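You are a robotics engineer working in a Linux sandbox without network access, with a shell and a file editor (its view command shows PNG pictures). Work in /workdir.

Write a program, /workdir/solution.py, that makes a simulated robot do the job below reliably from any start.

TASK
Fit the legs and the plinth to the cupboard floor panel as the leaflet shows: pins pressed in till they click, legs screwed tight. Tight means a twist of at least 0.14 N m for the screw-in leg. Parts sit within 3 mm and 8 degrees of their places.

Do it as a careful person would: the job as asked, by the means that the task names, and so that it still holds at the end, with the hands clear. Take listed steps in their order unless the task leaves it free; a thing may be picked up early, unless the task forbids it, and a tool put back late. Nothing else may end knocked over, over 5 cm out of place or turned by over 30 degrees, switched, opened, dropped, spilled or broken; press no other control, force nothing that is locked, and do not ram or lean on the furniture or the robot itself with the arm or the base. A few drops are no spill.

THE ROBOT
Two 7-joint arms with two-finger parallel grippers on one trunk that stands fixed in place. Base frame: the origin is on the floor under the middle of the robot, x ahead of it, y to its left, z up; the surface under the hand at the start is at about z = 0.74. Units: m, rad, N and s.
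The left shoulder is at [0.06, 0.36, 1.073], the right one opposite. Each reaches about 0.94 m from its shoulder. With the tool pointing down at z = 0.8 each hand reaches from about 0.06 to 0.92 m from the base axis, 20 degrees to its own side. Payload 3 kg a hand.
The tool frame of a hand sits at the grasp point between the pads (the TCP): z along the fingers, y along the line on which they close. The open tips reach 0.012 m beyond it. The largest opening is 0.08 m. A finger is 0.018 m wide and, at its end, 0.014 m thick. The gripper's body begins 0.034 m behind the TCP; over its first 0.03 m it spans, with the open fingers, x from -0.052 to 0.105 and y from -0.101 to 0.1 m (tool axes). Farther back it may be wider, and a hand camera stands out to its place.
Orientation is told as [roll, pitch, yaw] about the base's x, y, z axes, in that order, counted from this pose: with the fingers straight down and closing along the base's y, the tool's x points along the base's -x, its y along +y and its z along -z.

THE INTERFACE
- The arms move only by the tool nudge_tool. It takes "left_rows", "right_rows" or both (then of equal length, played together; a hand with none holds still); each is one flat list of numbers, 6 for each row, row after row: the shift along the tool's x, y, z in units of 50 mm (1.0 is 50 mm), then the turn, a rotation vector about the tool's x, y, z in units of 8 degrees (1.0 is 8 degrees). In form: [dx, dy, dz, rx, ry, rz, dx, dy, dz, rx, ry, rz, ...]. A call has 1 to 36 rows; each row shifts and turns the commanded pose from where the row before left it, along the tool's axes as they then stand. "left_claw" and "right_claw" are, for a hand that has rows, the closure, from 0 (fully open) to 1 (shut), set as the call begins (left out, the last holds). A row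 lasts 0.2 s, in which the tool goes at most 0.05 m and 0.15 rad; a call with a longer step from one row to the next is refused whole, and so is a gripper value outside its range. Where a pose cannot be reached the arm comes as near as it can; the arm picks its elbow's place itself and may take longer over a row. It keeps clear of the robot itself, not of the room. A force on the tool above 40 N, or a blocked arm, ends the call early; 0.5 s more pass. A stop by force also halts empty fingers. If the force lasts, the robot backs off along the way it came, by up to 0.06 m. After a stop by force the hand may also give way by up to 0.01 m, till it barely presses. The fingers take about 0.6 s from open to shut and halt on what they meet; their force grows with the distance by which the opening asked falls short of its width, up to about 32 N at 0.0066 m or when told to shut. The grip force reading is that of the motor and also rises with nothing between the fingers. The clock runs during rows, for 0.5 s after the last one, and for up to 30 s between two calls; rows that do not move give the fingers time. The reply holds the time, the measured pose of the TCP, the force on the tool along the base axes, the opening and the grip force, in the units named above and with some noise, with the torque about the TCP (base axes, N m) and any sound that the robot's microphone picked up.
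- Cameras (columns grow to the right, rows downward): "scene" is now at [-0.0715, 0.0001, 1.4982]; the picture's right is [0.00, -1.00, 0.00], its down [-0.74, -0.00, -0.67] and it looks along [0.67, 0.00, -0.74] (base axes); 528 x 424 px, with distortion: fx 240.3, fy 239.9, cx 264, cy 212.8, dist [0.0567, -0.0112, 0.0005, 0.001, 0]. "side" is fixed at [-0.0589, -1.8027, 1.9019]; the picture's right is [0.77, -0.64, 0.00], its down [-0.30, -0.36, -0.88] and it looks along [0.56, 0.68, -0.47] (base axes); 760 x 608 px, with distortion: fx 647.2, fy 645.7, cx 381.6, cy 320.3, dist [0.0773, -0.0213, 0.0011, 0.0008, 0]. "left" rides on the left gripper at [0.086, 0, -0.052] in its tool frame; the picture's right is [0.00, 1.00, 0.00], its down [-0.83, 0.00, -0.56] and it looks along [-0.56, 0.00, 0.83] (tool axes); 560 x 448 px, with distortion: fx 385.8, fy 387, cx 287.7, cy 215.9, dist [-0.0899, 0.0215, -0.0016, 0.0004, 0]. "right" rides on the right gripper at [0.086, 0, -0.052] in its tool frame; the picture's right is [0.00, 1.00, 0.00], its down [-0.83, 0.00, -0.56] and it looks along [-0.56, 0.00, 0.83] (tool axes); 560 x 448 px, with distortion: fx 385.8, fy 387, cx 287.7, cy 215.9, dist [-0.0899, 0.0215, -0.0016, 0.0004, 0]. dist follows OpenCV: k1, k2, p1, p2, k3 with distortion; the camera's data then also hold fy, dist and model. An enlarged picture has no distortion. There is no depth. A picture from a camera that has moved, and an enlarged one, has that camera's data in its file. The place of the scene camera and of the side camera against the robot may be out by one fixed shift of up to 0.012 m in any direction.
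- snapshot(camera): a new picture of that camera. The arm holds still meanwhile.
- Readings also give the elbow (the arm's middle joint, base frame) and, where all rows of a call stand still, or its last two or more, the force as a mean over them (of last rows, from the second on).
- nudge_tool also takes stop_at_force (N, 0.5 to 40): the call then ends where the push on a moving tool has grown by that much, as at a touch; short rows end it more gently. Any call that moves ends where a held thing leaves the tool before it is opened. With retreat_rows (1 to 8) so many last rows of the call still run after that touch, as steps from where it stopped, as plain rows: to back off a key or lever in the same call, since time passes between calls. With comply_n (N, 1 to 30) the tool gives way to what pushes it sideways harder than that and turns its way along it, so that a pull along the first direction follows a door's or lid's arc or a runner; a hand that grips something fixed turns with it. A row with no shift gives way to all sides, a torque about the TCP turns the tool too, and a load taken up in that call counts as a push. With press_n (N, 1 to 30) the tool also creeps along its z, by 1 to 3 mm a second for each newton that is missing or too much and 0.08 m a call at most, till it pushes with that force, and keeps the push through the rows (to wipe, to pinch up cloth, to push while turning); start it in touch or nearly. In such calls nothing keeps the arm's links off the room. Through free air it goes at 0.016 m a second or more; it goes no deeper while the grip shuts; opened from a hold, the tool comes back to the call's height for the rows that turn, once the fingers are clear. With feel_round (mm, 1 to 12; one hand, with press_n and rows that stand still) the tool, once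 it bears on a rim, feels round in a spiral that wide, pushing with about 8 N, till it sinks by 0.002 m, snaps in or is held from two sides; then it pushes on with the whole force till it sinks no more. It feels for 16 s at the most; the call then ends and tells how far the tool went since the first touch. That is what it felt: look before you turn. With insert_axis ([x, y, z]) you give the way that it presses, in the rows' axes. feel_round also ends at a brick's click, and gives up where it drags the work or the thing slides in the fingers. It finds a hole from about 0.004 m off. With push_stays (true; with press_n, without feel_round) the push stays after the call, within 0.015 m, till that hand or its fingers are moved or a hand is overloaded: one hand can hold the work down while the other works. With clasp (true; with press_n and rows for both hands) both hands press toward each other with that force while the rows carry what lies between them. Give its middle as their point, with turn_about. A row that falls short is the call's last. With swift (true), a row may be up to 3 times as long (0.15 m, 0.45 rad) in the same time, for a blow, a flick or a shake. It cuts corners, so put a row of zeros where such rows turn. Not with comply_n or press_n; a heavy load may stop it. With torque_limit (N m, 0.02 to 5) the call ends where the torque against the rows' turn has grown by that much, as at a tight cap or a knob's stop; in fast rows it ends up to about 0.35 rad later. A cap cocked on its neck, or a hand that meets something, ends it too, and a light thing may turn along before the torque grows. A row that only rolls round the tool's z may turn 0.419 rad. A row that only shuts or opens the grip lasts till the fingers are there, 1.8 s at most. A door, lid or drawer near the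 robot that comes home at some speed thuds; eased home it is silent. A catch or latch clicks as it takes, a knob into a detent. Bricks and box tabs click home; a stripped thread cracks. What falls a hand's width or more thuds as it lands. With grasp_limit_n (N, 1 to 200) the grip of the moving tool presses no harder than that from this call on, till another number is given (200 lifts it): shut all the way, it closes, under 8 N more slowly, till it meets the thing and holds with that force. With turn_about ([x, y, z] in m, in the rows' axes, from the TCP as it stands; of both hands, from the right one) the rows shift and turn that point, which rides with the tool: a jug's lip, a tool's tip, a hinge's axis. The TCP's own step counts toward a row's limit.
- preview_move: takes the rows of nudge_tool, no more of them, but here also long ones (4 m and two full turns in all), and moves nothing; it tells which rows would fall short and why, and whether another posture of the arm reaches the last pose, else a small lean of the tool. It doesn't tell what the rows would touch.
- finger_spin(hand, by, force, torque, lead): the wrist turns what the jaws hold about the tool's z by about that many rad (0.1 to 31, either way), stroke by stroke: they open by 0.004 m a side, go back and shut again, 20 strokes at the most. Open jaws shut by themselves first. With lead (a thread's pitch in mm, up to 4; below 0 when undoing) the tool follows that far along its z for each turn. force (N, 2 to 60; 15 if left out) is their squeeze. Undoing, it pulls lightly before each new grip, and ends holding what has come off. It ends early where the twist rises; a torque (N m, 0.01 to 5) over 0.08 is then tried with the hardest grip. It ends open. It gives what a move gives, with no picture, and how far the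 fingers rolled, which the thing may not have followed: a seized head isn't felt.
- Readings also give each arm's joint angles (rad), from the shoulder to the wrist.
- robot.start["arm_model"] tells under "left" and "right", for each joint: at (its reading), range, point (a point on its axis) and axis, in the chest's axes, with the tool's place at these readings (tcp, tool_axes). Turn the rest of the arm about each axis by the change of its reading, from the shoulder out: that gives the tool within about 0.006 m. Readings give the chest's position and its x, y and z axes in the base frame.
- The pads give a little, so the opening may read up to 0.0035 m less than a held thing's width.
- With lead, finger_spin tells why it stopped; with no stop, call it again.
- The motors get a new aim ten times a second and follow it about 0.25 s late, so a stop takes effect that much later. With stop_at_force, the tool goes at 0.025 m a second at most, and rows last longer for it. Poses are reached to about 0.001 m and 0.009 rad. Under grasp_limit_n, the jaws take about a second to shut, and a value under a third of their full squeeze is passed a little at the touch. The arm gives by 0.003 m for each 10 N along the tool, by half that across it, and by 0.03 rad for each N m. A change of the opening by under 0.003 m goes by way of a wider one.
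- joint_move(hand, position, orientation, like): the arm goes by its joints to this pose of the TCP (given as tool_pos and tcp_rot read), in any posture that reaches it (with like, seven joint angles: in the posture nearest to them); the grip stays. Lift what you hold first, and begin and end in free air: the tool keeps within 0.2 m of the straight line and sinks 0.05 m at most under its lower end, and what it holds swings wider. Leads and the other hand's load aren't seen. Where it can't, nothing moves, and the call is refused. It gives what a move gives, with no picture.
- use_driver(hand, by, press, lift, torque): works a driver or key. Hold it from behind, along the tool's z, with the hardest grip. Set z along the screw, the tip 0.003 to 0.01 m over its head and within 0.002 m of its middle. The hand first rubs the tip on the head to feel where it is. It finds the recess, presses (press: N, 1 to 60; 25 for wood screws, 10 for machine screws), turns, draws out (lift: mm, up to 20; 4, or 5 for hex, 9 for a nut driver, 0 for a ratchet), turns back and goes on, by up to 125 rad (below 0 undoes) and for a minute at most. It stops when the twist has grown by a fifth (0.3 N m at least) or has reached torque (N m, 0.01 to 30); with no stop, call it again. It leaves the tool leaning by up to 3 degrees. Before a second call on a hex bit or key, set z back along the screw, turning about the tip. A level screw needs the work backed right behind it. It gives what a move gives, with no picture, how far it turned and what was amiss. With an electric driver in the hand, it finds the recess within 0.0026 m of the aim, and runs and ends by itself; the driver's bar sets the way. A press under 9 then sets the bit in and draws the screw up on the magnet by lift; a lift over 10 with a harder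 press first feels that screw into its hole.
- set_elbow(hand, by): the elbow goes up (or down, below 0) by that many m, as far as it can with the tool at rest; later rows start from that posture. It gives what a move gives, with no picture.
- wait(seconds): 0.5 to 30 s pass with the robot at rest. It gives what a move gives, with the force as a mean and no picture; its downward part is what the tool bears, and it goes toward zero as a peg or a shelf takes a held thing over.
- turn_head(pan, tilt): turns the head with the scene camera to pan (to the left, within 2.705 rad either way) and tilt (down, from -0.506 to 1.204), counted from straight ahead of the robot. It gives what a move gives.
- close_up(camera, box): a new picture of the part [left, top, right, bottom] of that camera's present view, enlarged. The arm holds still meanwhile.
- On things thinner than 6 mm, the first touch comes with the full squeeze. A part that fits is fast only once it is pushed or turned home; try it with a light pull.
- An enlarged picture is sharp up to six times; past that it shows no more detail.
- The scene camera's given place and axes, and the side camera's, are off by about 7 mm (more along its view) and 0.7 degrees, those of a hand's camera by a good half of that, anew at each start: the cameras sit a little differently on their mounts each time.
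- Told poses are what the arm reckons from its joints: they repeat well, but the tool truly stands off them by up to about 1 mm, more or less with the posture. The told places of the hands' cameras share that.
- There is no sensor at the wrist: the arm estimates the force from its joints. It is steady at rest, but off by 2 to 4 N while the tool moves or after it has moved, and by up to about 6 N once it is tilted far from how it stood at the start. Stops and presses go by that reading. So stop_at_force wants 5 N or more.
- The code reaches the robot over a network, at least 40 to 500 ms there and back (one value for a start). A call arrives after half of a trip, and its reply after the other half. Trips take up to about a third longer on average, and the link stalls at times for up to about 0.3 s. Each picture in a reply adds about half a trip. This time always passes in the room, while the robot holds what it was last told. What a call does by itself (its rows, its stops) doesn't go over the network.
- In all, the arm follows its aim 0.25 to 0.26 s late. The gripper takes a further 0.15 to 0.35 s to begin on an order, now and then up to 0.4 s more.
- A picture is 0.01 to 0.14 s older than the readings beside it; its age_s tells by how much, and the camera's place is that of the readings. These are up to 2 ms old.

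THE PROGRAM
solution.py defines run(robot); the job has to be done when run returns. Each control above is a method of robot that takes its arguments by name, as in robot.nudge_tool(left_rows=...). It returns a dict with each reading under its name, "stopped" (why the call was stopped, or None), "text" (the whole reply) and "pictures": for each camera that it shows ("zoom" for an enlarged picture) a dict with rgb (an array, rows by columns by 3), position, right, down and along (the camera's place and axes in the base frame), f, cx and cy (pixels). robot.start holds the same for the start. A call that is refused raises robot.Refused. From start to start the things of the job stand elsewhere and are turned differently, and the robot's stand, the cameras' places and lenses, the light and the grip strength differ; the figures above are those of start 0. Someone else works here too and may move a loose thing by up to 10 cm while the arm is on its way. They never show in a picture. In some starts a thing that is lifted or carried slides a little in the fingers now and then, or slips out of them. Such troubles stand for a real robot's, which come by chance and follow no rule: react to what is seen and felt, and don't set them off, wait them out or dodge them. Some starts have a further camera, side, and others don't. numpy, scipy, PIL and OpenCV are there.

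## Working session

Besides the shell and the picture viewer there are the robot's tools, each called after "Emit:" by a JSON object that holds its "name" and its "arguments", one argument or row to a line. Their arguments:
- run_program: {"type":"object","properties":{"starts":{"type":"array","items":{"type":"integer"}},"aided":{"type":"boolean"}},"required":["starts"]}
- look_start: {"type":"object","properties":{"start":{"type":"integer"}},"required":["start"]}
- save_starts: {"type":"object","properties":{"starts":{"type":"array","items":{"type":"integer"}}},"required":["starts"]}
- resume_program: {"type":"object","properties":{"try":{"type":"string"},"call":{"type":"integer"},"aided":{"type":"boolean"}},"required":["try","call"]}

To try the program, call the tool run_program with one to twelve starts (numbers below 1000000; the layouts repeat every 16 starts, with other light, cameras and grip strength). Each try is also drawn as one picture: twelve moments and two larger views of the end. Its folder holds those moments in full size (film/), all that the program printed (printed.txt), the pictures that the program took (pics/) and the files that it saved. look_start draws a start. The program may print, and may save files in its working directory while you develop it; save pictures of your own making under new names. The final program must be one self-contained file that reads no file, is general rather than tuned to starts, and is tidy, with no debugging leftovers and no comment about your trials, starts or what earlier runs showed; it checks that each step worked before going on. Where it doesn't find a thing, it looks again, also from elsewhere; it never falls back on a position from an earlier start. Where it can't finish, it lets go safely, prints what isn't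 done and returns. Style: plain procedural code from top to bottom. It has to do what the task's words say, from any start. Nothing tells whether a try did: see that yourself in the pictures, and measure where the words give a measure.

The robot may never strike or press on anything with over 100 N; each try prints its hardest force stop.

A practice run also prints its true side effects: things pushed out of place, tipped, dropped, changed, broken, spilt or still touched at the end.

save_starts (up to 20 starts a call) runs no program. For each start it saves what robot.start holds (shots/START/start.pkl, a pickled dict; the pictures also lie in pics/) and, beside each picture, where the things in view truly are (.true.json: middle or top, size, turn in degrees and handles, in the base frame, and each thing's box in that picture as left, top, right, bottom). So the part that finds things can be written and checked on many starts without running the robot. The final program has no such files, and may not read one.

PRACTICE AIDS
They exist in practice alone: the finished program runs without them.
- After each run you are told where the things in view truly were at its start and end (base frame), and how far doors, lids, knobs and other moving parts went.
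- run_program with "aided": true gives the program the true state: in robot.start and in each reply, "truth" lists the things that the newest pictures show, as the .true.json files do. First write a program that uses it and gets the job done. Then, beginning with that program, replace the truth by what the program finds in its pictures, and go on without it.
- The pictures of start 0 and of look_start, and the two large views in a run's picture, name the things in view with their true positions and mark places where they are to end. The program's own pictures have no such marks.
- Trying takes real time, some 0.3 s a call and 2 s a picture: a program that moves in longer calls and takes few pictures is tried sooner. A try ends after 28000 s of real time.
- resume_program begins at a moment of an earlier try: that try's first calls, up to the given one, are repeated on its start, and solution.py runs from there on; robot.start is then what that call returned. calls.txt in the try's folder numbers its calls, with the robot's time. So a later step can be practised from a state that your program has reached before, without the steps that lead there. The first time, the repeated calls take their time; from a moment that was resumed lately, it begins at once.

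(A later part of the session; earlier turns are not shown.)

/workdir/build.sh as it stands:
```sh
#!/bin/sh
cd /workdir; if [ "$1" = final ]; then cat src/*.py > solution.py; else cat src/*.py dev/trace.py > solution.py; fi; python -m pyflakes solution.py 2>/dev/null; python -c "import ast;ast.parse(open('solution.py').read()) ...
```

```bash
cd /workdir && cat dev/trace.py && cat dev/ov.sh dev/lg.sh
```

```text
# ================================================================ development tracing
import pickle, time, os, io, traceback
np.set_printoptions(precision=1, suppress=True, linewidth=220)
OUT = open('log.txt', 'w'); STATE = Record(calls=0, world=None, robot=None, t0=time.time(), pics=0, step=0, last=None)
os.makedirs('dbg', exist_ok=True)
def say(*a): print(*a, file=OUT, flush=True)
def P(T): return '(%.1f,%.1f,%.1f t%.1f y%.1f)' % (*(T[:3, 3] * 1000), angle_between(abs(T[2, 2]) * UP + T[:3, 2] * [1, 1, 0], UP) / DEG, heading(T) / DEG)
def D(A, B): return str(pose_step(inverse(A) @ B) / np.repeat([MM, DEG], 3))
def JT(arm, r, hand):
    q = np.array(r[hand + '_joint angles']); u = solve_joints(arm, told_tool(r, hand)[None])[0][0]; f = forearms(arm, np.array([q, u]))
    return 'J%s low %.0f/%.0f' % (np.array2string(q, precision=2), *(f[..., 2].min(axis=1) * 1000))
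class Proxy:
    def __init__(s, robot): s.r = robot; s.start = robot.start; s.Refused = robot.Refused
    def __getattr__(s, name):
        def call(**kw):
            r = getattr(s.r, name)(**kw); STATE.calls += 1; STATE.last = r
            if name == 'close_up': return r
            hand = kw.get('hand') or ('left' if 'left_rows' in kw else 'right')
            odd = [l[:200] for l in r['text'].split('\n') if l and not l.startswith(('left_', 'right_', 'chest', 'head ', 'time', 'truth', 'left joints', 'right joints'))]
            opts = {k.replace(hand + '_', ''): (len(v) // 6 if 'rows' in k else round(v, 2) if isinstance(v, float) else v) for k, v in kw.items() if k not in ('hand', 'insert_axis')}
            w = STATE.world; arm = w and w.arms[hand == 'right']
            where = P(inverse(arm.bench) @ told_tool(r, hand)) if arm else ''
            say('    #%d %.0fs' % (STATE.calls, r['time']), hand[0], name[:6], ' '.join('%s=%s' % kv for kv in opts.items()), where, 'F', np.array(r[hand + '_wrist_force']), 'o%.1f' % (r[hand + '_opening'] * 1000), ' | '.join(odd), JT(arm, r, hand) if arm and (name != 'nudge_tool' and name != 'wait' or 'reach' in r['text'] or told_tool(r, hand)[2, 2] > -0.9) else '')
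            return r
        return call
class Pk(pickle.Pickler):
    def persistent_id(s, o):
        if isinstance(o, Proxy): return 'robot'
        if isinstance(o, Record) and any(o is k for k in KINDS): return o.name
        for i, g in enumerate(g for _, gs in GOALS for g in gs):
            if o is g: return str(i)
        if isinstance(o, dict) and STATE.world and o is STATE.world.grasps: return 'grasps'
class Uk(pickle.Unpickler):
    def persistent_load(s, n): return [g for _, gs in GOALS for g in gs][int(n)] if n.isdigit() else STATE.robot if n == 'robot' else grasp_tables() if n == 'grasps' else {k.name: k for k in KINDS}[n]
def draw(v, items, name):
    im = (255 * (v.rgb[..., ::-1] / 255.) ** (1 / 1.4)).astype(np.uint8)
    for n, (shape, T) in enumerate(items):
        p, w = visible_edges(shape, (inverse(T) @ v.camera)[:3, 3])
        for u in project(v, carry(T, p)):
            if 0 <= u[0] < im.shape[1] - 2 and 0 <= u[1] < im.shape[0] - 2: im[int(u[1] + .5):int(u[1] + 2.5), int(u[0] + .5):int(u[0] + 2.5)] = [(0, 255, 255), (255, 0, 255)][n]
    cv2.imwrite('dbg/%s.jpg' % name, im)
def wrap(name, before=None, after=None):
    f = globals()[name]
    def g(*a, **k):
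        if before: before(*a, **k)
        r = f(*a, **k)
        if after: after(r, *a, **k)
        return r
    globals()[name] = g
def a_refit(r, world, thing, T, views, frame, spreads, *x):
    if thing.fitted and T is not thing.pose and mismatch(thing.kind, T, thing.pose)[1] > 0.01: return
    say('  refit', thing.kind.name, 'grade %.2f' % r[1], P(r[0]), 'moved', pose_step(inverse(frame) @ r[0] @ inverse(T) @ frame) / np.repeat([MM, DEG], 3))
    for i, v in list(enumerate(views))[-2:]:
        if not hasattr(v, 'tag'): v.tag = '%03d_%s%d' % (STATE.calls, thing.kind.name, i)
        if r[1] > getattr(v, 'best', -9) or thing is not v.arm.held: v.best = r[1]; draw(v, [(thing.kind, r[0])], v.tag)
    if r[1] < 0.6:
        with open('dbg/%03d_refit.pkl' % STATE.calls, 'wb') as f: Pk(f).dump((world, thing, T, [Record(**{**vars(v), 'tones': None}) for v in views], frame, spreads))
wrap('refit', None, a_refit)
def a_route(r, world, things, goals, spare=()):
    if len(spare): return
    if r is None: return say('ROUTE none', [(t.kind.name, P(t.pose)) for t in things])
    if r.sliding: return say('ROUTE slide', r.thing.kind.name, P(r.thing.pose), r.stands[0][0].hand, P(r.stands[0][1]), '->', P(r.stands[1][1]), 'cpu %.0f' % time.process_time())
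    G = world.grasps[r.thing.kind.name]
    say('ROUTE', r.thing.kind.name, P(r.thing.pose), r.arm.hand, 'c%.1f' % r.cost, 'tool', P(r.start @ G.approach[r.grasp]), 'mis%d w%d' % (angle_between(-G.tool[r.grasp][:3, 2], UP) / DEG, G.width[r.grasp] * 1000), 'HAND' * (r.meeting is not None), 'PARK' * (r.goal is None), '->', P(r.target), 'real %.0f cpu %.0f' % (time.time() - STATE.t0, time.process_time()))
wrap('next_route', None, a_route)
def b_adv(world, kind, goals):
    with open('dbg/state%03d.pkl' % STATE.calls, 'wb') as f: Pk(f).dump(world)
    say('STATE', STATE.calls)
wrap('advance', b_adv)
wrap('find_bench', lambda w: setattr(STATE, 'world', w))
wrap('calibrate', None, lambda r, arm, v: say('CAL', arm.hand, round(r, 2), pose_step(arm.mount) * 1000, P(arm.bench)))
wrap('take_stock', None, lambda r, w, *a: say('STOCK', r, ' '.join('%s%s%.2f' % (t.kind.name[:2], P(t.pose), t.grade) for t in w.things if not t.fitted and not hasattr(t, 'told') and not setattr(t, 'told', 1))))
wrap('forget', lambda w, t, *a, **k: say('FORGET', t.kind.name, P(t.pose)))
wrap('measure_grip', None, lambda r, w, arm, *a, **k: say('  grip', pose_step(arm.grip @ DOWNWARD)[:3] * 1000, 'axis', arm.grip[:3, 2] * 100))
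wrap('line_up', None, lambda r, w, arm, T: say('  lineup mouth', P(r[0]), 'seat', P(r[1])))
wrap('insert', None, lambda r, w, arm, T, a: say('INSERT', r))
wrap('press', None, lambda r, arm, *a, **k: arm.held and say('  held at', P(arm.held.pose)))
wrap('seated', None, lambda r, kind, T, goal: say('SEATED', r, kind.name, D(goal, T)))
wrap('unwind', lambda arm: say('UNWIND', arm.hand, arm.joints))
def a_screw(r, world, arm, target):
    say('SCREWED', r)
    if not r or not os.path.exists('/workdir/dev/twist') or hasattr(STATE, 'twisted'): return
    STATE.twisted = 1
    tq = lambda r: np.array(r[arm.hand + '_wrist_torque'])[2]
    stay(arm, 3, 0); r = take_readings(arm, arm.robot.wait(seconds=1)); say('TWIST before %.3f' % tq(r), P(tool_of(arm)))
    t0 = tq(r)
    for k in range(12):
        r = follow(arm, [arm.aim @ turn(2, 0.25 * DEG)] * 3); say('TWIST %d %.3f' % (k, tq(r) - t0), P(tool_of(arm)), 'aim', P(aim_of(arm)))
        if abs(tq(r) - t0) > 0.2: break
    stay(arm, 3, 0.07)
wrap('screw_tight', None, a_screw)
_init = Setback.__init__
Setback.__init__ = lambda s, *a: (say('SETBACK', *a), Exception.__init__(s, *a))[1]
if os.path.exists('/workdir/dev/chaos'):
    RNG = np.random.default_rng(); STATE.drops = 0; _glide = glide; CH = eval(open('/workdir/dev/chaos').read())
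    def glide(arm, stops, step=0.045, opening=None, **options):
        if arm.held and len(stops) > 2 and STATE.drops < CH['n'] and RNG.random() < CH[arm.held.kind.name]:
            path = reach_path(arm, [arm.bench @ T for T in stops], step); k = int(RNG.integers(1, len(path))); STATE.drops += 1
            follow(arm, path[:k]); say('CHAOS', arm.held.kind.name, P(arm.held.pose))
            follow(arm, (path[k:] + [path[-1]] * 3)[:3], claw=1 - (arm.width + 0.006) / 0.08); stay(arm, 1, 0)
        return _glide(arm, stops, step, opening, **options)
_run = run
def run(robot):
    STATE.robot = Proxy(robot)
    try:
        if 'arm_model' in robot.start and robot.start['time'] < 0.5: _run(STATE.robot)
        else:
            path = open('/workdir/dev/resume.txt').read().strip()
            STATE.world = world = Uk(open(path, 'rb')).load(); STATE.calls = int(path[-7:-4])
            vars(world).setdefault('ready', True); vars(world).setdefault('missed', []); vars(world).setdefault('ghosts', [])
            if os.path.exists('/workdir/dev/extra.py'): exec(open('/workdir/dev/extra.py').read(), globals(), dict(world=world))
            else:
                assemble(world)
                for arm in world.arms: withdraw(world, arm)
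    except Exception:
        say('CRASH', traceback.format_exc()); print('CRASH')
    say('END real %.0f cpu %.0f calls %d' % (time.time() - STATE.t0, time.process_time(), STATE.calls))
#!/bin/sh
# ov.sh run : short overview, only what is out of the ordinary
for d in /workdir/runs/$1*; do echo "== $(basename $d)"; python - $d/log.txt <<'P'
import sys,re
out=[];call=0
for l in open(sys.argv[1]):
    l=l.rstrip()
    m=re.match(r'    #(\d+)',l)
    if m:
        call=m.group(1)
        if re.search('crack|no longer|leant|out of reach|passed its limit',l): out.append('[%s %s]'%(call,l.split('|')[-1][-60:]))
        continue
    if l.startswith('ROUTE none'): out.append('NOROUTE')
    elif l.startswith('ROUTE slide'): out.append('%s:SLIDE'%call)
    elif l.startswith('CHAOS'): out.append('DROP')
    elif l.startswith('ROUTE'): out.append('%s:%s%s%s'%(call,l.split()[1][:3],'H'*('HAND' in l),'P'*('PARK' in l)))
    elif l.startswith('INSERT None'): out.append('miss')
    elif l.startswith('SETBACK') and 'slipped' in l: pass
    elif l.startswith('SETBACK'): out.append('<%s %s>'%(call,l[8:70]))
    elif l.startswith('STOCK') and 'False' in l: out.append('STOCK-False')
    elif l.startswith(('END','CRASH')): out.append(l)
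    elif l.startswith('SEATED False'): out.append(l)
print(' '.join(out))
P
done
#!/bin/sh
# lg.sh run from to : log lines between two call numbers
awk -v a=$2 -v b=$3 '/^    #/{n=substr($1,2)+0} /^STATE/{n=$2+1} n>=a&&n<=b' /workdir/runs/$1/log.txt | sed -e 's/stops so far: [0-9]*, the hardest at [0-9]* N//; s/the [a-z]* tool went since the first touch/went/; s/nudge_ //; s/stop_at_force/saf/; s/stopped in row \([0-9]*\) ([a-z]* hand): the force on the tool changed.*/STOP row \1/; s/^    #/#/; s/  */ /g' | cut -c1-${4:-200}
```

```bash
cd /workdir && ./build.sh && ls dev/twist dev/extra.py dev/chaos 2>&1; awk 'length>120' src/*.py | wc -l
```

```text
2311 solution.py
ls: cannot access 'dev/twist': No such file or directory
ls: cannot access 'dev/extra.py': No such file or directory
ls: cannot access 'dev/chaos': No such file or directory
0
```

Emit:
{"name": "run_program", "arguments": {
  "starts": [72,73,74,75,76,77,78,79,80,81,82,85]
}}

```text
start 72: the program ran to its end; ended at 1496 s after 504 calls; force stops 0; side effects: none; picture: runs/034_start72/film.png
truly, at the start (base frame, m): leg socket middle [0.376, -0.042, 0.762], turned -10.0 degrees; leg socket middle [0.387, 0.097, 0.768], turned 64.0 degrees; leg socket middle [0.533, 0.234, 0.767], turned -93.0 degrees; leg socket middle [0.622, 0.117, 0.761], turned -77.0 degrees; grey ring clip middle [0.638, 0.235, 0.747], turned 21.0 degrees; grey ring clip middle [0.749, 0.219, 0.747], turned 176.0 degrees; short oak plinth middle [0.697, -0.07, 0.789], turned -90.0 degrees; orange locking pin middle [0.376, -0.154, 0.754], turned -81.0 degrees; orange locking pin middle [0.726, -0.291, 0.754], turned -32.0 degrees; orange locking pin middle [0.58, -0.23, 0.754], turned 170.0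 degrees; orange locking pin middle [0.696, -0.438, 0.754], turned -65.0 degrees; screw-in leg middle [0.41, -0.288, 0.789], turned -90.0 degrees; screw-in leg middle [0.41, -0.375, 0.789], turned -90.0 degrees; screw-in leg middle [0.5, -0.288, 0.789], turned -90.0 degrees; screw-in leg middle [0.5, -0.375, 0.789], turned -90.0 degrees; cupboard base leaflet middle [0.934, 0.039, 0.873], turned -80.0 degrees
truly, at the end (base frame, m): leg socket middle [0.49, -0.175, 0.769], turned -89.0 degrees; leg socket middle [0.594, -0.175, 0.769], turned 89.0 degrees; leg socket middle [0.49, 0.035, 0.769], turned -90.0 degrees; leg socket middle [0.593, 0.035, 0.769], turned 90.0 degrees; grey ring clip middle [0.469, -0.175, 0.77], turned -90.0 degrees; grey ring clip middle [0.469, 0.035, 0.77], turned -90.0 degrees; short oak plinth middle [0.432, -0.069, 0.807], turned -90.0 degrees; orange locking pin middle [0.566, 0.035, 0.761], turned 1.0 degrees; orange locking pin middle [0.517, 0.035, 0.762], turned 156.0 degrees; orange locking pin middle [0.517, -0.175, 0.762], turned -141.0 degrees; orange locking pin middle [0.566, -0.175, 0.761], turned 160.0 degrees; screw-in leg middle [0.48, 0.035, 0.814], turned 120.0 degrees; screw-in leg middle [0.603, 0.035, 0.814], turned 140.0 degrees; screw-in leg middle [0.48, -0.175, 0.814], turned 159.0 degrees; screw-in leg middle [0.603, -0.175, 0.814], turned 157.0 degrees; repair wax middle [0.41, -0.5, 0.751], turned -82.0 degrees
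Setback: the left hand got no hold of a clip

start 73: the program ran to its end; ended at 1367 s after 538 calls; force stops 0; side effects: none; picture: runs/034_start73/film.png
truly, at the start (base frame, m): leg socket middle [0.524, 0.436, 0.767], turned -86.0 degrees; leg socket middle [0.524, 0.347, 0.767], turned -95.0 degrees; leg socket middle [0.632, 0.435, 0.767], turned -93.0 degrees; leg socket middle [0.755, 0.445, 0.762], turned 81.0 degrees; grey ring clip middle [0.761, 0.359, 0.747], turned 61.0 degrees; grey ring clip middle [0.862, 0.262, 0.747], turned 16.0 degrees; short oak plinth middle [0.797, 0.13, 0.789], turned -90.0 degrees; orange locking pin middle [0.463, 0.081, 0.754], turned -118.0 degrees; orange locking pin middle [0.68, -0.055, 0.754], turned -7.0 degrees; orange locking pin middle [0.808, -0.086, 0.754], turned 73.0 degrees; orange locking pin middle [0.445, -0.136, 0.754], turned 33.0 degrees; screw-in leg middle [0.51, -0.088, 0.789], turned -90.0 degrees; screw-in leg middle [0.755, -0.205, 0.784], turned 106.0 degrees; screw-in leg middle [0.551, -0.02, 0.776], turned 48.0 degrees; screw-in leg middle [0.491, -0.017, 0.784], turned -3.0 degrees; oil bottle middle [0.671, -0.303, 0.753], turned -86.0 degrees
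truly, at the end (base frame, m): leg socket middle [0.693, 0.235, 0.769], turned 91.0 degrees; leg socket middle [0.59, 0.025, 0.769], turned -90.0 degrees; leg socket middle [0.589, 0.235, 0.769], turned -92.0 degrees; leg socket middle [0.694, 0.025, 0.769], turned 89.0 degrees; grey ring clip middle [0.569, 0.025, 0.77], turned -88.0 degrees; grey ring clip middle [0.569, 0.235, 0.77], turned -88.0 degrees; short oak plinth middle [0.532, 0.129, 0.807], turned -90.0 degrees; orange locking pin middle [0.666, 0.235, 0.761], turned -119.0 degrees; orange locking pin middle [0.617, 0.025, 0.762], turned 99.0 degrees; orange locking pin middle [0.666, 0.025, 0.761], turned 75.0 degrees; screw-in leg middle [0.58, 0.235, 0.814], turned -93.0 degrees; screw-in leg middle [0.58, 0.025, 0.814], turned -14.0 degrees; screw-in leg middle [0.703, 0.235, 0.814], turned -89.0 degrees; screw-in leg middle [0.703, 0.025, 0.814], turned 87.0 degrees; repair wax middle [0.51, -0.3, 0.751], turned -82.0 degrees; spares box right front ear middle [0.534, -0.451, 0.741], turned to -0.0 degrees (shut 90.0, open 0.0)
truly, parts that move: spares box right front ear turns from 90 (shut) to 0 (open) degrees: -0 at the start, -0 to -0 on the way, -0 at the end

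start 74: the program ran to its end; ended at 1492 s after 571 calls; force stops 0; side effects: none; picture: runs/034_start74/film.png
truly, at the start (base frame, m): leg socket middle [0.469, 0.146, 0.767], turned -8.0 degrees; leg socket middle [0.467, -0.041, 0.762], turned -13.0 degrees; leg socket middle [0.633, 0.284, 0.767], turned -93.0 degrees; leg socket middle [0.578, 0.139, 0.769], turned 100.0 degrees; grey ring clip middle [0.767, 0.27, 0.747], turned 104.0 degrees; grey ring clip middle [0.798, 0.195, 0.747], turned 93.0 degrees; short oak plinth middle [0.797, -0.02, 0.789], turned -90.0 degrees; orange locking pin middle [0.746, -0.366, 0.754], turned 142.0 degrees; orange locking pin middle [0.896, -0.089, 0.754], turned 97.0 degrees; screw-in leg middle [0.511, -0.189, 0.784], turned -134.0 degrees; screw-in leg middle [0.674, -0.335, 0.784], turned -175.0 degrees; screw-in leg middle [0.6, -0.238, 0.789], turned -90.0 degrees; screw-in leg middle [0.697, -0.189, 0.784], turned 97.0 degrees; spares box right side middle [0.534, -0.703, 0.741], turned to 0.0 degrees (shut 90.0, open 0.0); spares box right back ear middle [0.534, -0.804, 0.741], turned to 0.0 degrees (shut 90.0, open 0.0); spares box right front ear middle [0.534, -0.601, 0.741], turned to -0.0 degrees (shut 90.0, open 0.0)
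truly, at the end (base frame, m): leg socket middle [0.59, -0.125, 0.769], turned -91.0 degrees; leg socket middle [0.693, -0.125, 0.769], turned 91.0 degrees; leg socket middle [0.693, 0.085, 0.769], turned 88.0 degrees; leg socket middle [0.59, 0.085, 0.769], turned -90.0 degrees; grey ring clip middle [0.569, -0.125, 0.77], turned -91.0 degrees; grey ring clip middle [0.568, 0.085, 0.77], turned -91.0 degrees; short oak plinth middle [0.53, -0.02, 0.807], turned -90.0 degrees; orange locking pin middle [0.617, -0.125, 0.761], turned -18.0 degrees; orange locking pin middle [0.666, 0.085, 0.761], turned 120.0 degrees; orange locking pin middle [0.617, 0.085, 0.761], turned 31.0 degrees; orange locking pin middle [0.666, -0.125, 0.761], turned -138.0 degrees; screw-in leg middle [0.703, 0.084, 0.814], turned 46.0 degrees; screw-in leg middle [0.58, 0.085, 0.814], turned 77.0 degrees; screw-in leg middle [0.58, -0.125, 0.814], turned 159.0 degrees; screw-in leg middle [0.703, -0.125, 0.814], turned -69.0 degrees; repair wax middle [0.51, -0.45, 0.751], turned -82.0 degrees
truly, parts that move: spares box right side turns from 90 (shut) to 0 (open) degrees: 0 at the start, 0 to 0 on the way, 0 at the end; spares box right back ear turns from 90 (shut) to 0 (open) degrees: 0 at the start, 0 to 0 on the way, 0 at the end; spares box right front ear turns from 90 (shut) to 0 (open) degrees: -0 at the start, -0 to -0 on the way, -0 at the end

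start 75: the program ran to its end; ended at 1482 s after 583 calls; force stops 0; side effects: none; picture: runs/034_start75/film.png
truly, at the start (base frame, m): leg socket middle [0.474, 0.436, 0.767], turned -86.0 degrees; leg socket middle [0.712, 0.196, 0.767], turned 169.0 degrees; leg socket middle [0.582, 0.435, 0.767], turned -93.0 degrees; leg socket middle [0.582, 0.349, 0.767], turned -84.0 degrees; grey ring clip middle [0.796, 0.44, 0.747], turned -169.0 degrees; grey ring clip middle [0.7, 0.321, 0.747], turned 126.0 degrees; short oak plinth middle [0.777, 0.23, 0.789], turned 89.0 degrees; orange locking pin middle [0.418, -0.008, 0.754], turned -162.0 degrees; orange locking pin middle [0.744, -0.119, 0.754], turned 75.0 degrees; orange locking pin middle [0.418, 0.059, 0.754], turned -143.0 degrees; orange locking pin middle [0.719, 0.013, 0.754], turned 86.0 degrees; screw-in leg middle [0.46, -0.088, 0.789], turned -90.0 degrees; screw-in leg middle [0.46, -0.175, 0.789], turned -90.0 degrees; screw-in leg middle [0.675, -0.194, 0.784], turned -135.0 degrees; screw-in leg middle [0.55, -0.175, 0.789], turned -90.0 degrees; oil bottle middle [0.621, -0.303, 0.753], turned -86.0 degrees
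truly, at the end (base frame, m): leg socket middle [0.644, 0.025, 0.769], turned 90.0 degrees; leg socket middle [0.539, 0.025, 0.769], turned -88.0 degrees; leg socket middle [0.539, 0.235, 0.769], turned -90.0 degrees; leg socket middle [0.643, 0.235, 0.769], turned 89.0 degrees; grey ring clip middle [0.519, 0.025, 0.77], turned -91.0 degrees; grey ring clip middle [0.519, 0.235, 0.77], turned -91.0 degrees; short oak plinth middle [0.482, 0.13, 0.807], turned -90.0 degrees; orange locking pin middle [0.567, 0.235, 0.761], turned 142.0 degrees; orange locking pin middle [0.616, 0.025, 0.762], turned 81.0 degrees; orange locking pin middle [0.567, 0.025, 0.761], turned 32.0 degrees; orange locking pin middle [0.616, 0.235, 0.761], turned 88.0 degrees; screw-in leg middle [0.653, 0.235, 0.814], turned -97.0 degrees; screw-in leg middle [0.653, 0.025, 0.814], turned 62.0 degrees; screw-in leg middle [0.53, 0.025, 0.814], turned 104.0 degrees; screw-in leg middle [0.53, 0.235, 0.814], turned -86.0 degrees; spares box right front ear middle [0.484, -0.451, 0.741], turned to -0.0 degrees (shut 90.0, open 0.0)
truly, parts that move: spares box right front ear turns from 90 (shut) to 0 (open) degrees: -0 at the start, -0 to -0 on the way, -0 at the end
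Setback: a socket has slipped out of the left hand
Setback: a pin has slipped out of the left hand
Setback: the right hand got no hold of a pin
Setback: something has been moved

start 76: the program ran to its end; ended at 2565 s after 811 calls; force stops 0; side effects: none; picture: runs/034_start76/film.png
truly, at the start (base frame, m): leg socket middle [0.575, 0.336, 0.767], turned -86.0 degrees; leg socket middle [0.575, 0.247, 0.767], turned -95.0 degrees; leg socket middle [0.683, 0.334, 0.767], turned -93.0 degrees; leg socket middle [0.803, 0.331, 0.762], turned 98.0 degrees; grey ring clip middle [0.929, 0.232, 0.747], turned -118.0 degrees; grey ring clip middle [0.789, 0.257, 0.747], turned 87.0 degrees; short oak plinth middle [0.847, 0.03, 0.789], turned -90.0 degrees; orange locking pin middle [0.542, 0.034, 0.754], turned 24.0 degrees; orange locking pin middle [0.593, -0.144, 0.747], turned -12.0 degrees; orange locking pin middle [0.851, -0.231, 0.754], turned -41.0 degrees; screw-in leg middle [0.56, -0.188, 0.789], turned -90.0 degrees; screw-in leg middle [0.56, -0.275, 0.789], turned -90.0 degrees; screw-in leg middle [0.65, -0.188, 0.789], turned -90.0 degrees; screw-in leg middle [0.65, -0.275, 0.789], turned -90.0 degrees; peg carton middle [0.64, -0.4, 0.753], turned -95.0 degrees; oil bottle middle [0.72, -0.403, 0.753], turned -86.0 degrees
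truly, at the end (base frame, m): leg socket middle [0.64, 0.135, 0.769], turned -90.0 degrees; leg socket middle [0.744, 0.135, 0.769], turned 90.0 degrees; leg socket middle [0.64, -0.075, 0.769], turned -89.0 degrees; leg socket middle [0.743, -0.075, 0.769], turned 89.0 degrees; grey ring clip middle [0.619, -0.076, 0.772], turned -88.0 degrees; grey ring clip middle [0.619, 0.135, 0.772], turned -90.0 degrees; short oak plinth middle [0.563, 0.01, 0.766], turned -90.0 degrees; orange locking pin middle [0.716, -0.075, 0.761], turned -63.0 degrees; orange locking pin middle [0.716, 0.135, 0.761], turned 26.0 degrees; orange locking pin middle [0.667, -0.075, 0.762], turned 52.0 degrees; screw-in leg middle [0.63, -0.076, 0.814], turned 119.0 degrees; screw-in leg middle [0.753, 0.134, 0.814], turned 29.0 degrees; screw-in leg middle [0.63, 0.135, 0.814], turned 93.0 degrees; screw-in leg middle [0.753, -0.075, 0.814], turned 157.0 degrees; repair wax middle [0.56, -0.4, 0.751], turned -82.0 degrees; spares box right front ear middle [0.584, -0.551, 0.741], turned to -0.0 degrees (shut 90.0, open 0.0)
truly, parts that move: spares box right front ear turns from 90 (shut) to 0 (open) degrees: -0 at the start, -0 to -0 on the way, -0 at the end
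Setback: a socket has slipped out of the left hand
Setback: a leg has slipped out of the right hand
Setback: a plinth has slipped out of the left hand
Not done: 1 x plinth

start 77: the program ran to its end; ended at 1471 s after 554 calls; force stops 0; side effects: none; picture: runs/034_start77/film.png
truly, at the start (base frame, m): leg socket middle [0.4, 0.254, 0.761], turned 179.0 degrees; leg socket middle [0.446, 0.092, 0.765], turned -48.0 degrees; leg socket middle [0.699, 0.204, 0.762], turned -48.0 degrees; leg socket middle [0.648, 0.027, 0.769], turned 147.0 degrees; grey ring clip middle [0.846, 0.031, 0.747], turned -164.0 degrees; grey ring clip middle [0.831, 0.171, 0.747], turned 7.0 degrees; short oak plinth middle [0.747, -0.07, 0.789], turned -90.0 degrees; orange locking pin middle [0.711, -0.076, 0.747], turned -80.0 degrees; orange locking pin middle [0.403, -0.225, 0.754], turned -90.0 degrees; orange locking pin middle [0.66, -0.232, 0.754], turned -68.0 degrees; screw-in leg middle [0.424, -0.165, 0.784], turned -30.0 degrees; screw-in leg middle [0.46, -0.375, 0.789], turned -90.0 degrees; screw-in leg middle [0.537, -0.242, 0.784], turned 45.0 degrees; screw-in leg middle [0.692, -0.394, 0.784], turned 157.0 degrees; peg carton middle [0.54, -0.5, 0.753], turned -95.0 degrees; oil bottle middle [0.621, -0.503, 0.753], turned -86.0 degrees
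truly, at the end (base frame, m): leg socket middle [0.54, -0.175, 0.769], turned -90.0 degrees; leg socket middle [0.643, -0.175, 0.769], turned 91.0 degrees; leg socket middle [0.54, 0.035, 0.769], turned -89.0 degrees; leg socket middle [0.644, 0.035, 0.769], turned 90.0 degrees; grey ring clip middle [0.519, -0.174, 0.77], turned -90.0 degrees; grey ring clip middle [0.518, 0.035, 0.77], turned -90.0 degrees; short oak plinth middle [0.481, -0.07, 0.807], turned -90.0 degrees; orange locking pin middle [0.567, -0.175, 0.762], turned -106.0 degrees; orange locking pin middle [0.567, 0.035, 0.761], turned -165.0 degrees; orange locking pin middle [0.616, -0.175, 0.761], turned -117.0 degrees; screw-in leg middle [0.53, 0.035, 0.814], turned -148.0 degrees; screw-in leg middle [0.653, 0.035, 0.814], turned 179.0 degrees; screw-in leg middle [0.653, -0.175, 0.814], turned -104.0 degrees; screw-in leg middle [0.53, -0.175, 0.814], turned 46.0 degrees; repair wax middle [0.46, -0.5, 0.751], turned -82.0 degrees; peg carton middle [0.54, -0.5, 0.753], turned -95.0 degrees

start 78: the program ran to its end; ended at 1561 s after 580 calls; force stops 0; side effects: none; picture: runs/034_start78/film.png
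truly, at the start (base frame, m): leg socket middle [0.475, 0.336, 0.767], turned -86.0 degrees; leg socket middle [0.802, 0.35, 0.762], turned -89.0 degrees; leg socket middle [0.43, 0.048, 0.762], turned 93.0 degrees; leg socket middle [0.65, 0.23, 0.765], turned 68.0 degrees; grey ring clip middle [0.686, 0.333, 0.747], turned -101.0 degrees; grey ring clip middle [0.784, 0.258, 0.747], turned 42.0 degrees; short oak plinth middle [0.747, 0.03, 0.789], turned -90.0 degrees; orange locking pin middle [0.521, -0.134, 0.754], turned 176.0 degrees; orange locking pin middle [0.775, -0.215, 0.754], turned 156.0 degrees; screw-in leg middle [0.453, -0.141, 0.784], turned -111.0 degrees; screw-in leg middle [0.46, -0.275, 0.789], turned -90.0 degrees; screw-in leg middle [0.55, -0.188, 0.789], turned -90.0 degrees; screw-in leg middle [0.682, -0.31, 0.784], turned 2.0 degrees; oil bottle middle [0.62, -0.403, 0.753], turned -86.0 degrees; peg carton middle [0.54, -0.4, 0.753], turned -95.0 degrees; touch-up pen middle [0.695, -0.403, 0.748], turned -97.0 degrees
truly, at the end (base frame, m): leg socket middle [0.643, 0.135, 0.769], turned 89.0 degrees; leg socket middle [0.54, 0.135, 0.769], turned -91.0 degrees; leg socket middle [0.643, -0.075, 0.769], turned 90.0 degrees; leg socket middle [0.54, -0.075, 0.769], turned -89.0 degrees; grey ring clip middle [0.519, -0.076, 0.77], turned -90.0 degrees; grey ring clip middle [0.519, 0.135, 0.77], turned -88.0 degrees; short oak plinth middle [0.481, 0.029, 0.807], turned -90.0 degrees; orange locking pin middle [0.616, -0.075, 0.761], turned -27.0 degrees; orange locking pin middle [0.567, -0.075, 0.761], turned 11.0 degrees; screw-in leg middle [0.653, -0.075, 0.814], turned 81.0 degrees; screw-in leg middle [0.653,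 0.135, 0.814], turned -102.0 degrees; screw-in leg middle [0.53, -0.075, 0.814], turned -26.0 degrees; screw-in leg middle [0.53, 0.135, 0.814], turned -118.0 degrees; repair wax middle [0.46, -0.4, 0.751], turned -82.0 degrees; peg carton middle [0.54, -0.4, 0.753], turned -95.0 degrees; spares box right front ear middle [0.484, -0.551, 0.741], turned to -0.0 degrees (shut 90.0, open 0.0)
truly, parts that move: spares box right front ear turns from 90 (shut) to 0 (open) degrees: -0 at the start, -0 to -0 on the way, -0 at the end
Setback: a socket has slipped out of the left hand
Setback: a socket has slipped out of the left hand

start 79: the program ran to its end; ended at 1586 s after 607 calls; force stops 0; side effects: none; picture: runs/034_start79/film.png
truly, at the start (base frame, m): leg socket middle [0.475, 0.286, 0.767], turned -86.0 degrees; leg socket middle [0.464, 0.16, 0.768], turned -51.0 degrees; leg socket middle [0.668, 0.307, 0.762], turned -20.0 degrees; leg socket middle [0.582, 0.199, 0.767], turned -84.0 degrees; grey ring clip middle [0.776, 0.267, 0.747], turned -179.0 degrees; grey ring clip middle [0.683, 0.197, 0.747], turned 45.0 degrees; short oak plinth middle [0.747, -0.02, 0.789], turned -90.0 degrees; orange locking pin middle [0.711, -0.112, 0.747], turned 101.0 degrees; orange locking pin middle [0.74, -0.301, 0.754], turned -53.0 degrees; orange locking pin middle [0.51, -0.179, 0.754], turned 83.0 degrees; orange locking pin middle [0.419, -0.175, 0.754], turned -61.0 degrees; screw-in leg middle [0.613, -0.192, 0.784], turned 63.0 degrees; screw-in leg middle [0.438, -0.052, 0.784], turned 33.0 degrees; screw-in leg middle [0.471, -0.377, 0.784], turned 2.0 degrees; screw-in leg middle [0.55, -0.325, 0.789], turned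 -90.0 degrees; appliance switch leaflet middle [0.85, 0.486, 0.873], turned 180.0 degrees
truly, at the end (base frame, m): leg socket middle [0.643, -0.125, 0.769], turned 90.0 degrees; leg socket middle [0.54, -0.125, 0.769], turned -89.0 degrees; leg socket middle [0.539, 0.085, 0.769], turned -90.0 degrees; leg socket middle [0.644, 0.085, 0.769], turned 90.0 degrees; grey ring clip middle [0.519, 0.085, 0.77], turned -90.0 degrees; grey ring clip middle [0.519, -0.126, 0.77], turned -90.0 degrees; short oak plinth middle [0.481, -0.02, 0.807], turned -90.0 degrees; orange locking pin middle [0.567, -0.125, 0.762], turned -61.0 degrees; orange locking pin middle [0.616, -0.125, 0.762], turned 11.0 degrees; orange locking pin middle [0.567, 0.085, 0.761], turned -1.0 degrees; screw-in leg middle [0.653, -0.125, 0.814], turned 173.0 degrees; screw-in leg middle [0.53, 0.085, 0.814], turned 31.0 degrees; screw-in leg middle [0.653, 0.084, 0.814], turned -174.0 degrees; screw-in leg middle [0.53, -0.125, 0.814], turned 151.0 degrees; repair wax middle [0.46, -0.45, 0.751], turned -82.0 degrees; peg carton middle [0.54, -0.45, 0.753], turned -95.0 degrees
Setback: a pin has slipped out of the left hand

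start 80: the program ran to its end; ended at 1448 s after 576 calls; force stops 0; side effects: none; picture: runs/034_start80/film.png
truly, at the start (base frame, m): leg socket middle [0.475, 0.336, 0.767], turned -86.0 degrees; leg socket middle [0.448, 0.205, 0.768], turned -38.0 degrees; leg socket middle [0.583, 0.334, 0.767], turned -93.0 degrees; leg socket middle [0.657, 0.234, 0.764], turned 33.0 degrees; grey ring clip middle [0.718, 0.361, 0.747], turned -75.0 degrees; grey ring clip middle [0.778, 0.248, 0.747], turned -137.0 degrees; short oak plinth middle [0.747, 0.03, 0.789], turned -90.0 degrees; orange locking pin middle [0.713, -0.109, 0.747], turned -94.0 degrees; orange locking pin middle [0.835, 0.063, 0.754], turned 147.0 degrees; orange locking pin middle [0.465, -0.33, 0.754], turned 150.0 degrees; orange locking pin middle [0.773, -0.15, 0.754], turned 134.0 degrees; screw-in leg middle [0.439, -0.046, 0.784], turned -172.0 degrees; screw-in leg middle [0.46, -0.275, 0.789], turned -90.0 degrees; screw-in leg middle [0.435, 0.079, 0.784], turned 5.0 degrees; screw-in leg middle [0.608, -0.288, 0.784], turned 81.0 degrees; oil bottle middle [0.62, -0.403, 0.753], turned -86.0 degrees
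truly, at the end (base frame, m): leg socket middle [0.644, -0.075, 0.769], turned 89.0 degrees; leg socket middle [0.54, -0.075, 0.769], turned -90.0 degrees; leg socket middle [0.643, 0.135, 0.769], turned 89.0 degrees; leg socket middle [0.54, 0.135, 0.769], turned -91.0 degrees; grey ring clip middle [0.519, -0.075, 0.77], turned -92.0 degrees; grey ring clip middle [0.519, 0.136, 0.77], turned -90.0 degrees; short oak plinth middle [0.482, 0.03, 0.807], turned -90.0 degrees; orange locking pin middle [0.616, 0.135, 0.762], turned -34.0 degrees; orange locking pin middle [0.616, -0.075, 0.762], turned 79.0 degrees; orange locking pin middle [0.567, -0.075, 0.761], turned -62.0 degrees; screw-in leg middle [0.53, -0.075, 0.814], turned -33.0 degrees; screw-in leg middle [0.653, -0.076, 0.814], turned -180.0 degrees; screw-in leg middle [0.653, 0.135, 0.814], turned 5.0 degrees; screw-in leg middle [0.53, 0.135, 0.814], turned -115.0 degrees; repair wax middle [0.46, -0.4, 0.751], turned -82.0 degrees; peg carton middle [0.54, -0.4, 0.753], turned -95.0 degrees
Setback: something has been moved

start 81: the program ran to its end; ended at 1523 s after 616 calls; force stops 0; side effects: none; picture: runs/034_start81/film.png
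truly, at the start (base frame, m): leg socket middle [0.525, 0.286, 0.767], turned -86.0 degrees; leg socket middle [0.479, 0.112, 0.765], turned -73.0 degrees; leg socket middle [0.832, 0.209, 0.762], turned 39.0 degrees; leg socket middle [0.594, 0.148, 0.769], turned -103.0 degrees; grey ring clip middle [0.855, 0.299, 0.747], turned -93.0 degrees; grey ring clip middle [0.73, 0.188, 0.747], turned -142.0 degrees; short oak plinth middle [0.797, -0.02, 0.789], turned -90.0 degrees; orange locking pin middle [0.707, -0.123, 0.759], turned -41.0 degrees; orange locking pin middle [0.837, -0.243, 0.754], turned -87.0 degrees; orange locking pin middle [0.695, -0.345, 0.754], turned -178.0 degrees; screw-in leg middle [0.459, -0.189, 0.784], turned -141.0 degrees; screw-in leg middle [0.812, -0.341, 0.784], turned 79.0 degrees; screw-in leg middle [0.681, -0.187, 0.784], turned 47.0 degrees; screw-in leg middle [0.6, -0.325, 0.789], turned -90.0 degrees; peg carton middle [0.59, -0.45, 0.753], turned -95.0 degrees; oil bottle middle [0.67, -0.453, 0.753], turned -86.0 degrees
truly, at the end (base frame, m): leg socket middle [0.694, 0.085, 0.769], turned 91.0 degrees; leg socket middle [0.589, -0.125, 0.769], turned -90.0 degrees; leg socket middle [0.694, -0.125, 0.769], turned 90.0 degrees; leg socket middle [0.59, 0.085, 0.769], turned -90.0 degrees; grey ring clip middle [0.569, 0.085, 0.77], turned -91.0 degrees; grey ring clip middle [0.569, -0.125, 0.77], turned -90.0 degrees; short oak plinth middle [0.532, -0.02, 0.807], turned -90.0 degrees; orange locking pin middle [0.617, -0.125, 0.762], turned 134.0 degrees; orange locking pin middle [0.666, 0.085, 0.761], turned -65.0 degrees; orange locking pin middle [0.617, 0.085, 0.762], turned 117.0 degrees; orange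 locking pin middle [0.666, -0.125, 0.761], turned 38.0 degrees; screw-in leg middle [0.58, -0.125, 0.814], turned 9.0 degrees; screw-in leg middle [0.703, -0.125, 0.814], turned -11.0 degrees; screw-in leg middle [0.703, 0.085, 0.814], turned -58.0 degrees; screw-in leg middle [0.58, 0.085, 0.814], turned 152.0 degrees; repair wax middle [0.51, -0.45, 0.751], turned -82.0 degrees
Setback: a pin has slipped out of the right hand
Setback: a socket has slipped out of the left hand

start 82: the program ran to its end; ended at 1469 s after 543 calls; force stops 0; side effects: none; picture: runs/034_start82/film.png
truly, at the start (base frame, m): leg socket middle [0.475, 0.336, 0.767], turned -86.0 degrees; leg socket middle [0.437, 0.131, 0.767], turned -76.0 degrees; leg socket middle [0.583, 0.334, 0.767], turned -93.0 degrees; leg socket middle [0.582, 0.249, 0.767], turned -84.0 degrees; grey ring clip middle [0.767, 0.367, 0.747], turned 165.0 degrees; grey ring clip middle [0.766, 0.27, 0.747], turned -73.0 degrees; short oak plinth middle [0.747, 0.03, 0.789], turned -90.0 degrees; orange locking pin middle [0.413, -0.124, 0.754], turned 171.0 degrees; orange locking pin middle [0.77, -0.276, 0.754], turned 70.0 degrees; orange locking pin middle [0.396, -0.377, 0.754], turned 61.0 degrees; orange locking pin middle [0.702, 0.031, 0.754], turned -176.0 degrees; screw-in leg middle [0.46, -0.188, 0.789], turned -90.0 degrees; screw-in leg middle [0.46, -0.275, 0.789], turned -90.0 degrees; screw-in leg middle [0.442, -0.053, 0.784], turned 83.0 degrees; screw-in leg middle [0.634, -0.299, 0.784], turned 167.0 degrees; peg carton middle [0.54, -0.4, 0.753], turned -95.0 degrees
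truly, at the end (base frame, m): leg socket middle [0.644, -0.075, 0.769], turned 91.0 degrees; leg socket middle [0.539, -0.075, 0.769], turned -89.0 degrees; leg socket middle [0.643, 0.135, 0.769], turned 90.0 degrees; leg socket middle [0.539, 0.135, 0.769], turned -90.0 degrees; grey ring clip middle [0.518, 0.135, 0.77], turned -91.0 degrees; grey ring clip middle [0.518, -0.075, 0.77], turned -91.0 degrees; short oak plinth middle [0.481, 0.03, 0.807], turned -90.0 degrees; orange locking pin middle [0.616, 0.135, 0.761], turned -19.0 degrees; orange locking pin middle [0.567, -0.075, 0.762], turned -87.0 degrees; orange locking pin middle [0.616, -0.075, 0.762], turned -132.0 degrees; orange locking pin middle [0.567, 0.135, 0.761], turned 144.0 degrees; screw-in leg middle [0.653, -0.075, 0.814], turned 61.0 degrees; screw-in leg middle [0.53, 0.135, 0.814], turned -4.0 degrees; screw-in leg middle [0.653, 0.135, 0.814], turned 87.0 degrees; screw-in leg middle [0.53, -0.075, 0.814], turned 61.0 degrees; repair wax middle [0.46, -0.4, 0.751], turned -82.0 degrees
Setback: a socket has turned out of its place

start 85: the program ran to its end; ended at 1567 s after 601 calls; force stops 0; side effects: none; picture: runs/034_start85/film.png
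truly, at the start (base frame, m): leg socket middle [0.454, 0.366, 0.761], turned -8.0 degrees; leg socket middle [0.525, 0.247, 0.767], turned -95.0 degrees; leg socket middle [0.48, 0.144, 0.762], turned 49.0 degrees; leg socket middle [0.481, 0.04, 0.765], turned -47.0 degrees; grey ring clip middle [0.811, 0.36, 0.747], turned -80.0 degrees; grey ring clip middle [0.736, 0.256, 0.747], turned 17.0 degrees; short oak plinth middle [0.86, 0.051, 0.789], turned 100.0 degrees; orange locking pin middle [0.746, -0.272, 0.754], turned -120.0 degrees; orange locking pin middle [0.771, -0.075, 0.754], turned 132.0 degrees; orange locking pin middle [0.654, -0.162, 0.754], turned -146.0 degrees; orange locking pin middle [0.835, -0.175, 0.747], turned -81.0 degrees; screw-in leg middle [0.57, -0.123, 0.781], turned -151.0 degrees; screw-in leg middle [0.51, -0.275, 0.789], turned -90.0 degrees; screw-in leg middle [0.477, -0.079, 0.784], turned -97.0 degrees; screw-in leg middle [0.656, -0.286, 0.784], turned 52.0 degrees; repair wax middle [0.51, -0.4, 0.751], turned -82.0 degrees
truly, at the end (base frame, m): leg socket middle [0.589, 0.135, 0.769], turned -89.0 degrees; leg socket middle [0.693, 0.135, 0.769], turned 89.0 degrees; leg socket middle [0.59, -0.075, 0.769], turned -91.0 degrees; leg socket middle [0.693, -0.075, 0.769], turned 91.0 degrees; grey ring clip middle [0.569, -0.075, 0.77], turned -90.0 degrees; grey ring clip middle [0.569, 0.135, 0.77], turned -90.0 degrees; short oak plinth middle [0.532, 0.03, 0.807], turned -90.0 degrees; orange locking pin middle [0.666, -0.075, 0.761], turned 49.0 degrees; orange locking pin middle [0.617, -0.075, 0.762], turned -75.0 degrees; orange locking pin middle [0.666, 0.135, 0.762], turned -63.0 degrees; orange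 locking pin middle [0.617, 0.135, 0.761], turned 15.0 degrees; screw-in leg middle [0.703, 0.135, 0.814], turned 8.0 degrees; screw-in leg middle [0.58, -0.075, 0.814], turned 151.0 degrees; screw-in leg middle [0.58, 0.135, 0.814], turned -92.0 degrees; screw-in leg middle [0.703, -0.075, 0.814], turned -55.0 degrees; repair wax middle [0.51, -0.4, 0.751], turned -82.0 degrees
Setback: a leg has slipped out of the left hand
Setback: a pin has slipped out of the right hand
```

```bash
cd /workdir && dev/ov.sh 034
```

```text
== 034_start72
55:soc 81:soc 106:soc 131:soc 161:pin 186:pin 211:pin 236:pinP 255:pin 281:cli 305:cli <316 the left hand got no hold of a clip> 324:cli 348:leg 382:leg 410:leg 440:leg 468:pli END real 2106 cpu 206 calls 504
== 034_start73
55:soc 80:soc 104:soc 128:legP 152:legP 173:soc 199:pin 224:pin 248:pin 274:pinP 291:pin 316:cli 341:pliP 364:cli 389:leg 416:leg 445:leg 475:leg 501:pli END real 2053 cpu 218 calls 538
== 034_start74
54:soc 81:soc 104:soc 130:legP 151:soc 177:pin 200:pin 224:pin 246:pliP 266:pinP 292:pin 320:cli 347:pliP 369:cli 399:leg 433:leg 470:leg 502:leg 534:pli END real 2185 cpu 234 calls 571
== 034_start75
55:soc 82:soc 106:soc 129:soc 148:soc 172:pin 201:pin 223:pin 243:pin 271:pinH <281 the right hand got no hold of a pin> 291:pinH 337:pliP 354:cli miss 390:cli 417:leg <420 something has been moved> 430:leg 460:leg 489:leg 517:leg 542:pli END real 2202 cpu 244 calls 583
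== 034_start76
51:soc 76:soc 101:soc 127:soc 146:socP 166:soc 193:pin 218:pin 242:pin 268:legP 289:legP 310:legP 330:pinP 349:pinH 392:cli 417:pliP 437:cliP 455:cli 479:leg 512:leg 540:leg 570:legP 587:leg 612:pli STOCK-False STOCK-False NOROUTE STOCK-False NOROUTE STOCK-False NOROUTE STOCK-False END real 3027 cpu 436 calls 811
== 034_start77
53:soc 77:soc 104:soc 127:soc 154:pin 180:pin 206:pliP 225:pin 254:pinP 272:pinH 325:cli 351:cliP 372:cli 399:leg 432:leg 461:leg 489:leg 518:pli END real 2169 cpu 227 calls 554
== 034_start78
52:soc 73:soc 99:soc 117:soc 143:soc 170:soc 199:pin 225:pin 250:legP 272:pin 296:pliP 318:pin 350:cli 378:pliP 398:cli 424:leg 453:leg 483:leg 508:leg 537:pli END real 2314 cpu 235 calls 580
== 034_start79
52:soc 75:soc 101:soc 129:legP 149:soc 178:pin 202:pin 226:pin 257:pliP 275:pinP 299:pinH 340:pinH 385:cli 407:pliP 427:cli 454:leg 486:leg 512:leg 541:leg 571:pli END real 2270 cpu 234 calls 607
== 034_start80
52:soc 80:soc 103:soc 129:soc 156:pin 181:legP 204:pin <206 something has been moved> 215:pin 238:pliP 258:pin 283:pinP 302:pinH 349:cli 377:cli 400:leg 430:leg 461:leg 491:legP 511:leg 545:pli END real 2250 cpu 241 calls 576
== 034_start81
51:soc 75:soc 99:soc 125:legP 147:pinP 170:pinP 189:soc 210:soc 236:pin 264:pin 286:legP 303:pin 329:pliP 354:pin 384:cli 412:pliP 433:cli 456:leg 489:leg 522:leg 548:leg 579:pli END real 2281 cpu 232 calls 616
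== 034_start82
52:soc 76:soc 103:soc 130:soc 156:pin 180:pin 205:pin 231:pliP 249:pin miss SEATED False socket [ 1.5 -0.4  1.   0.1 -0.2 -7.7] <272 a socket has turned out of its place> 285:soc 309:pin 333:cli 356:cli 385:leg 415:leg 445:leg 472:leg 505:pli END real 2163 cpu 213 calls 543
== 034_start85
52:soc 77:soc 104:soc 131:legP 152:legP 176:soc 204:pin 228:pin 251:pin 273:pinH 316:pinP 339:pinH 384:cli 410:cli 436:leg miss 476:leg 506:leg 536:leg 560:pli END real 2237 cpu 237 calls 601
```

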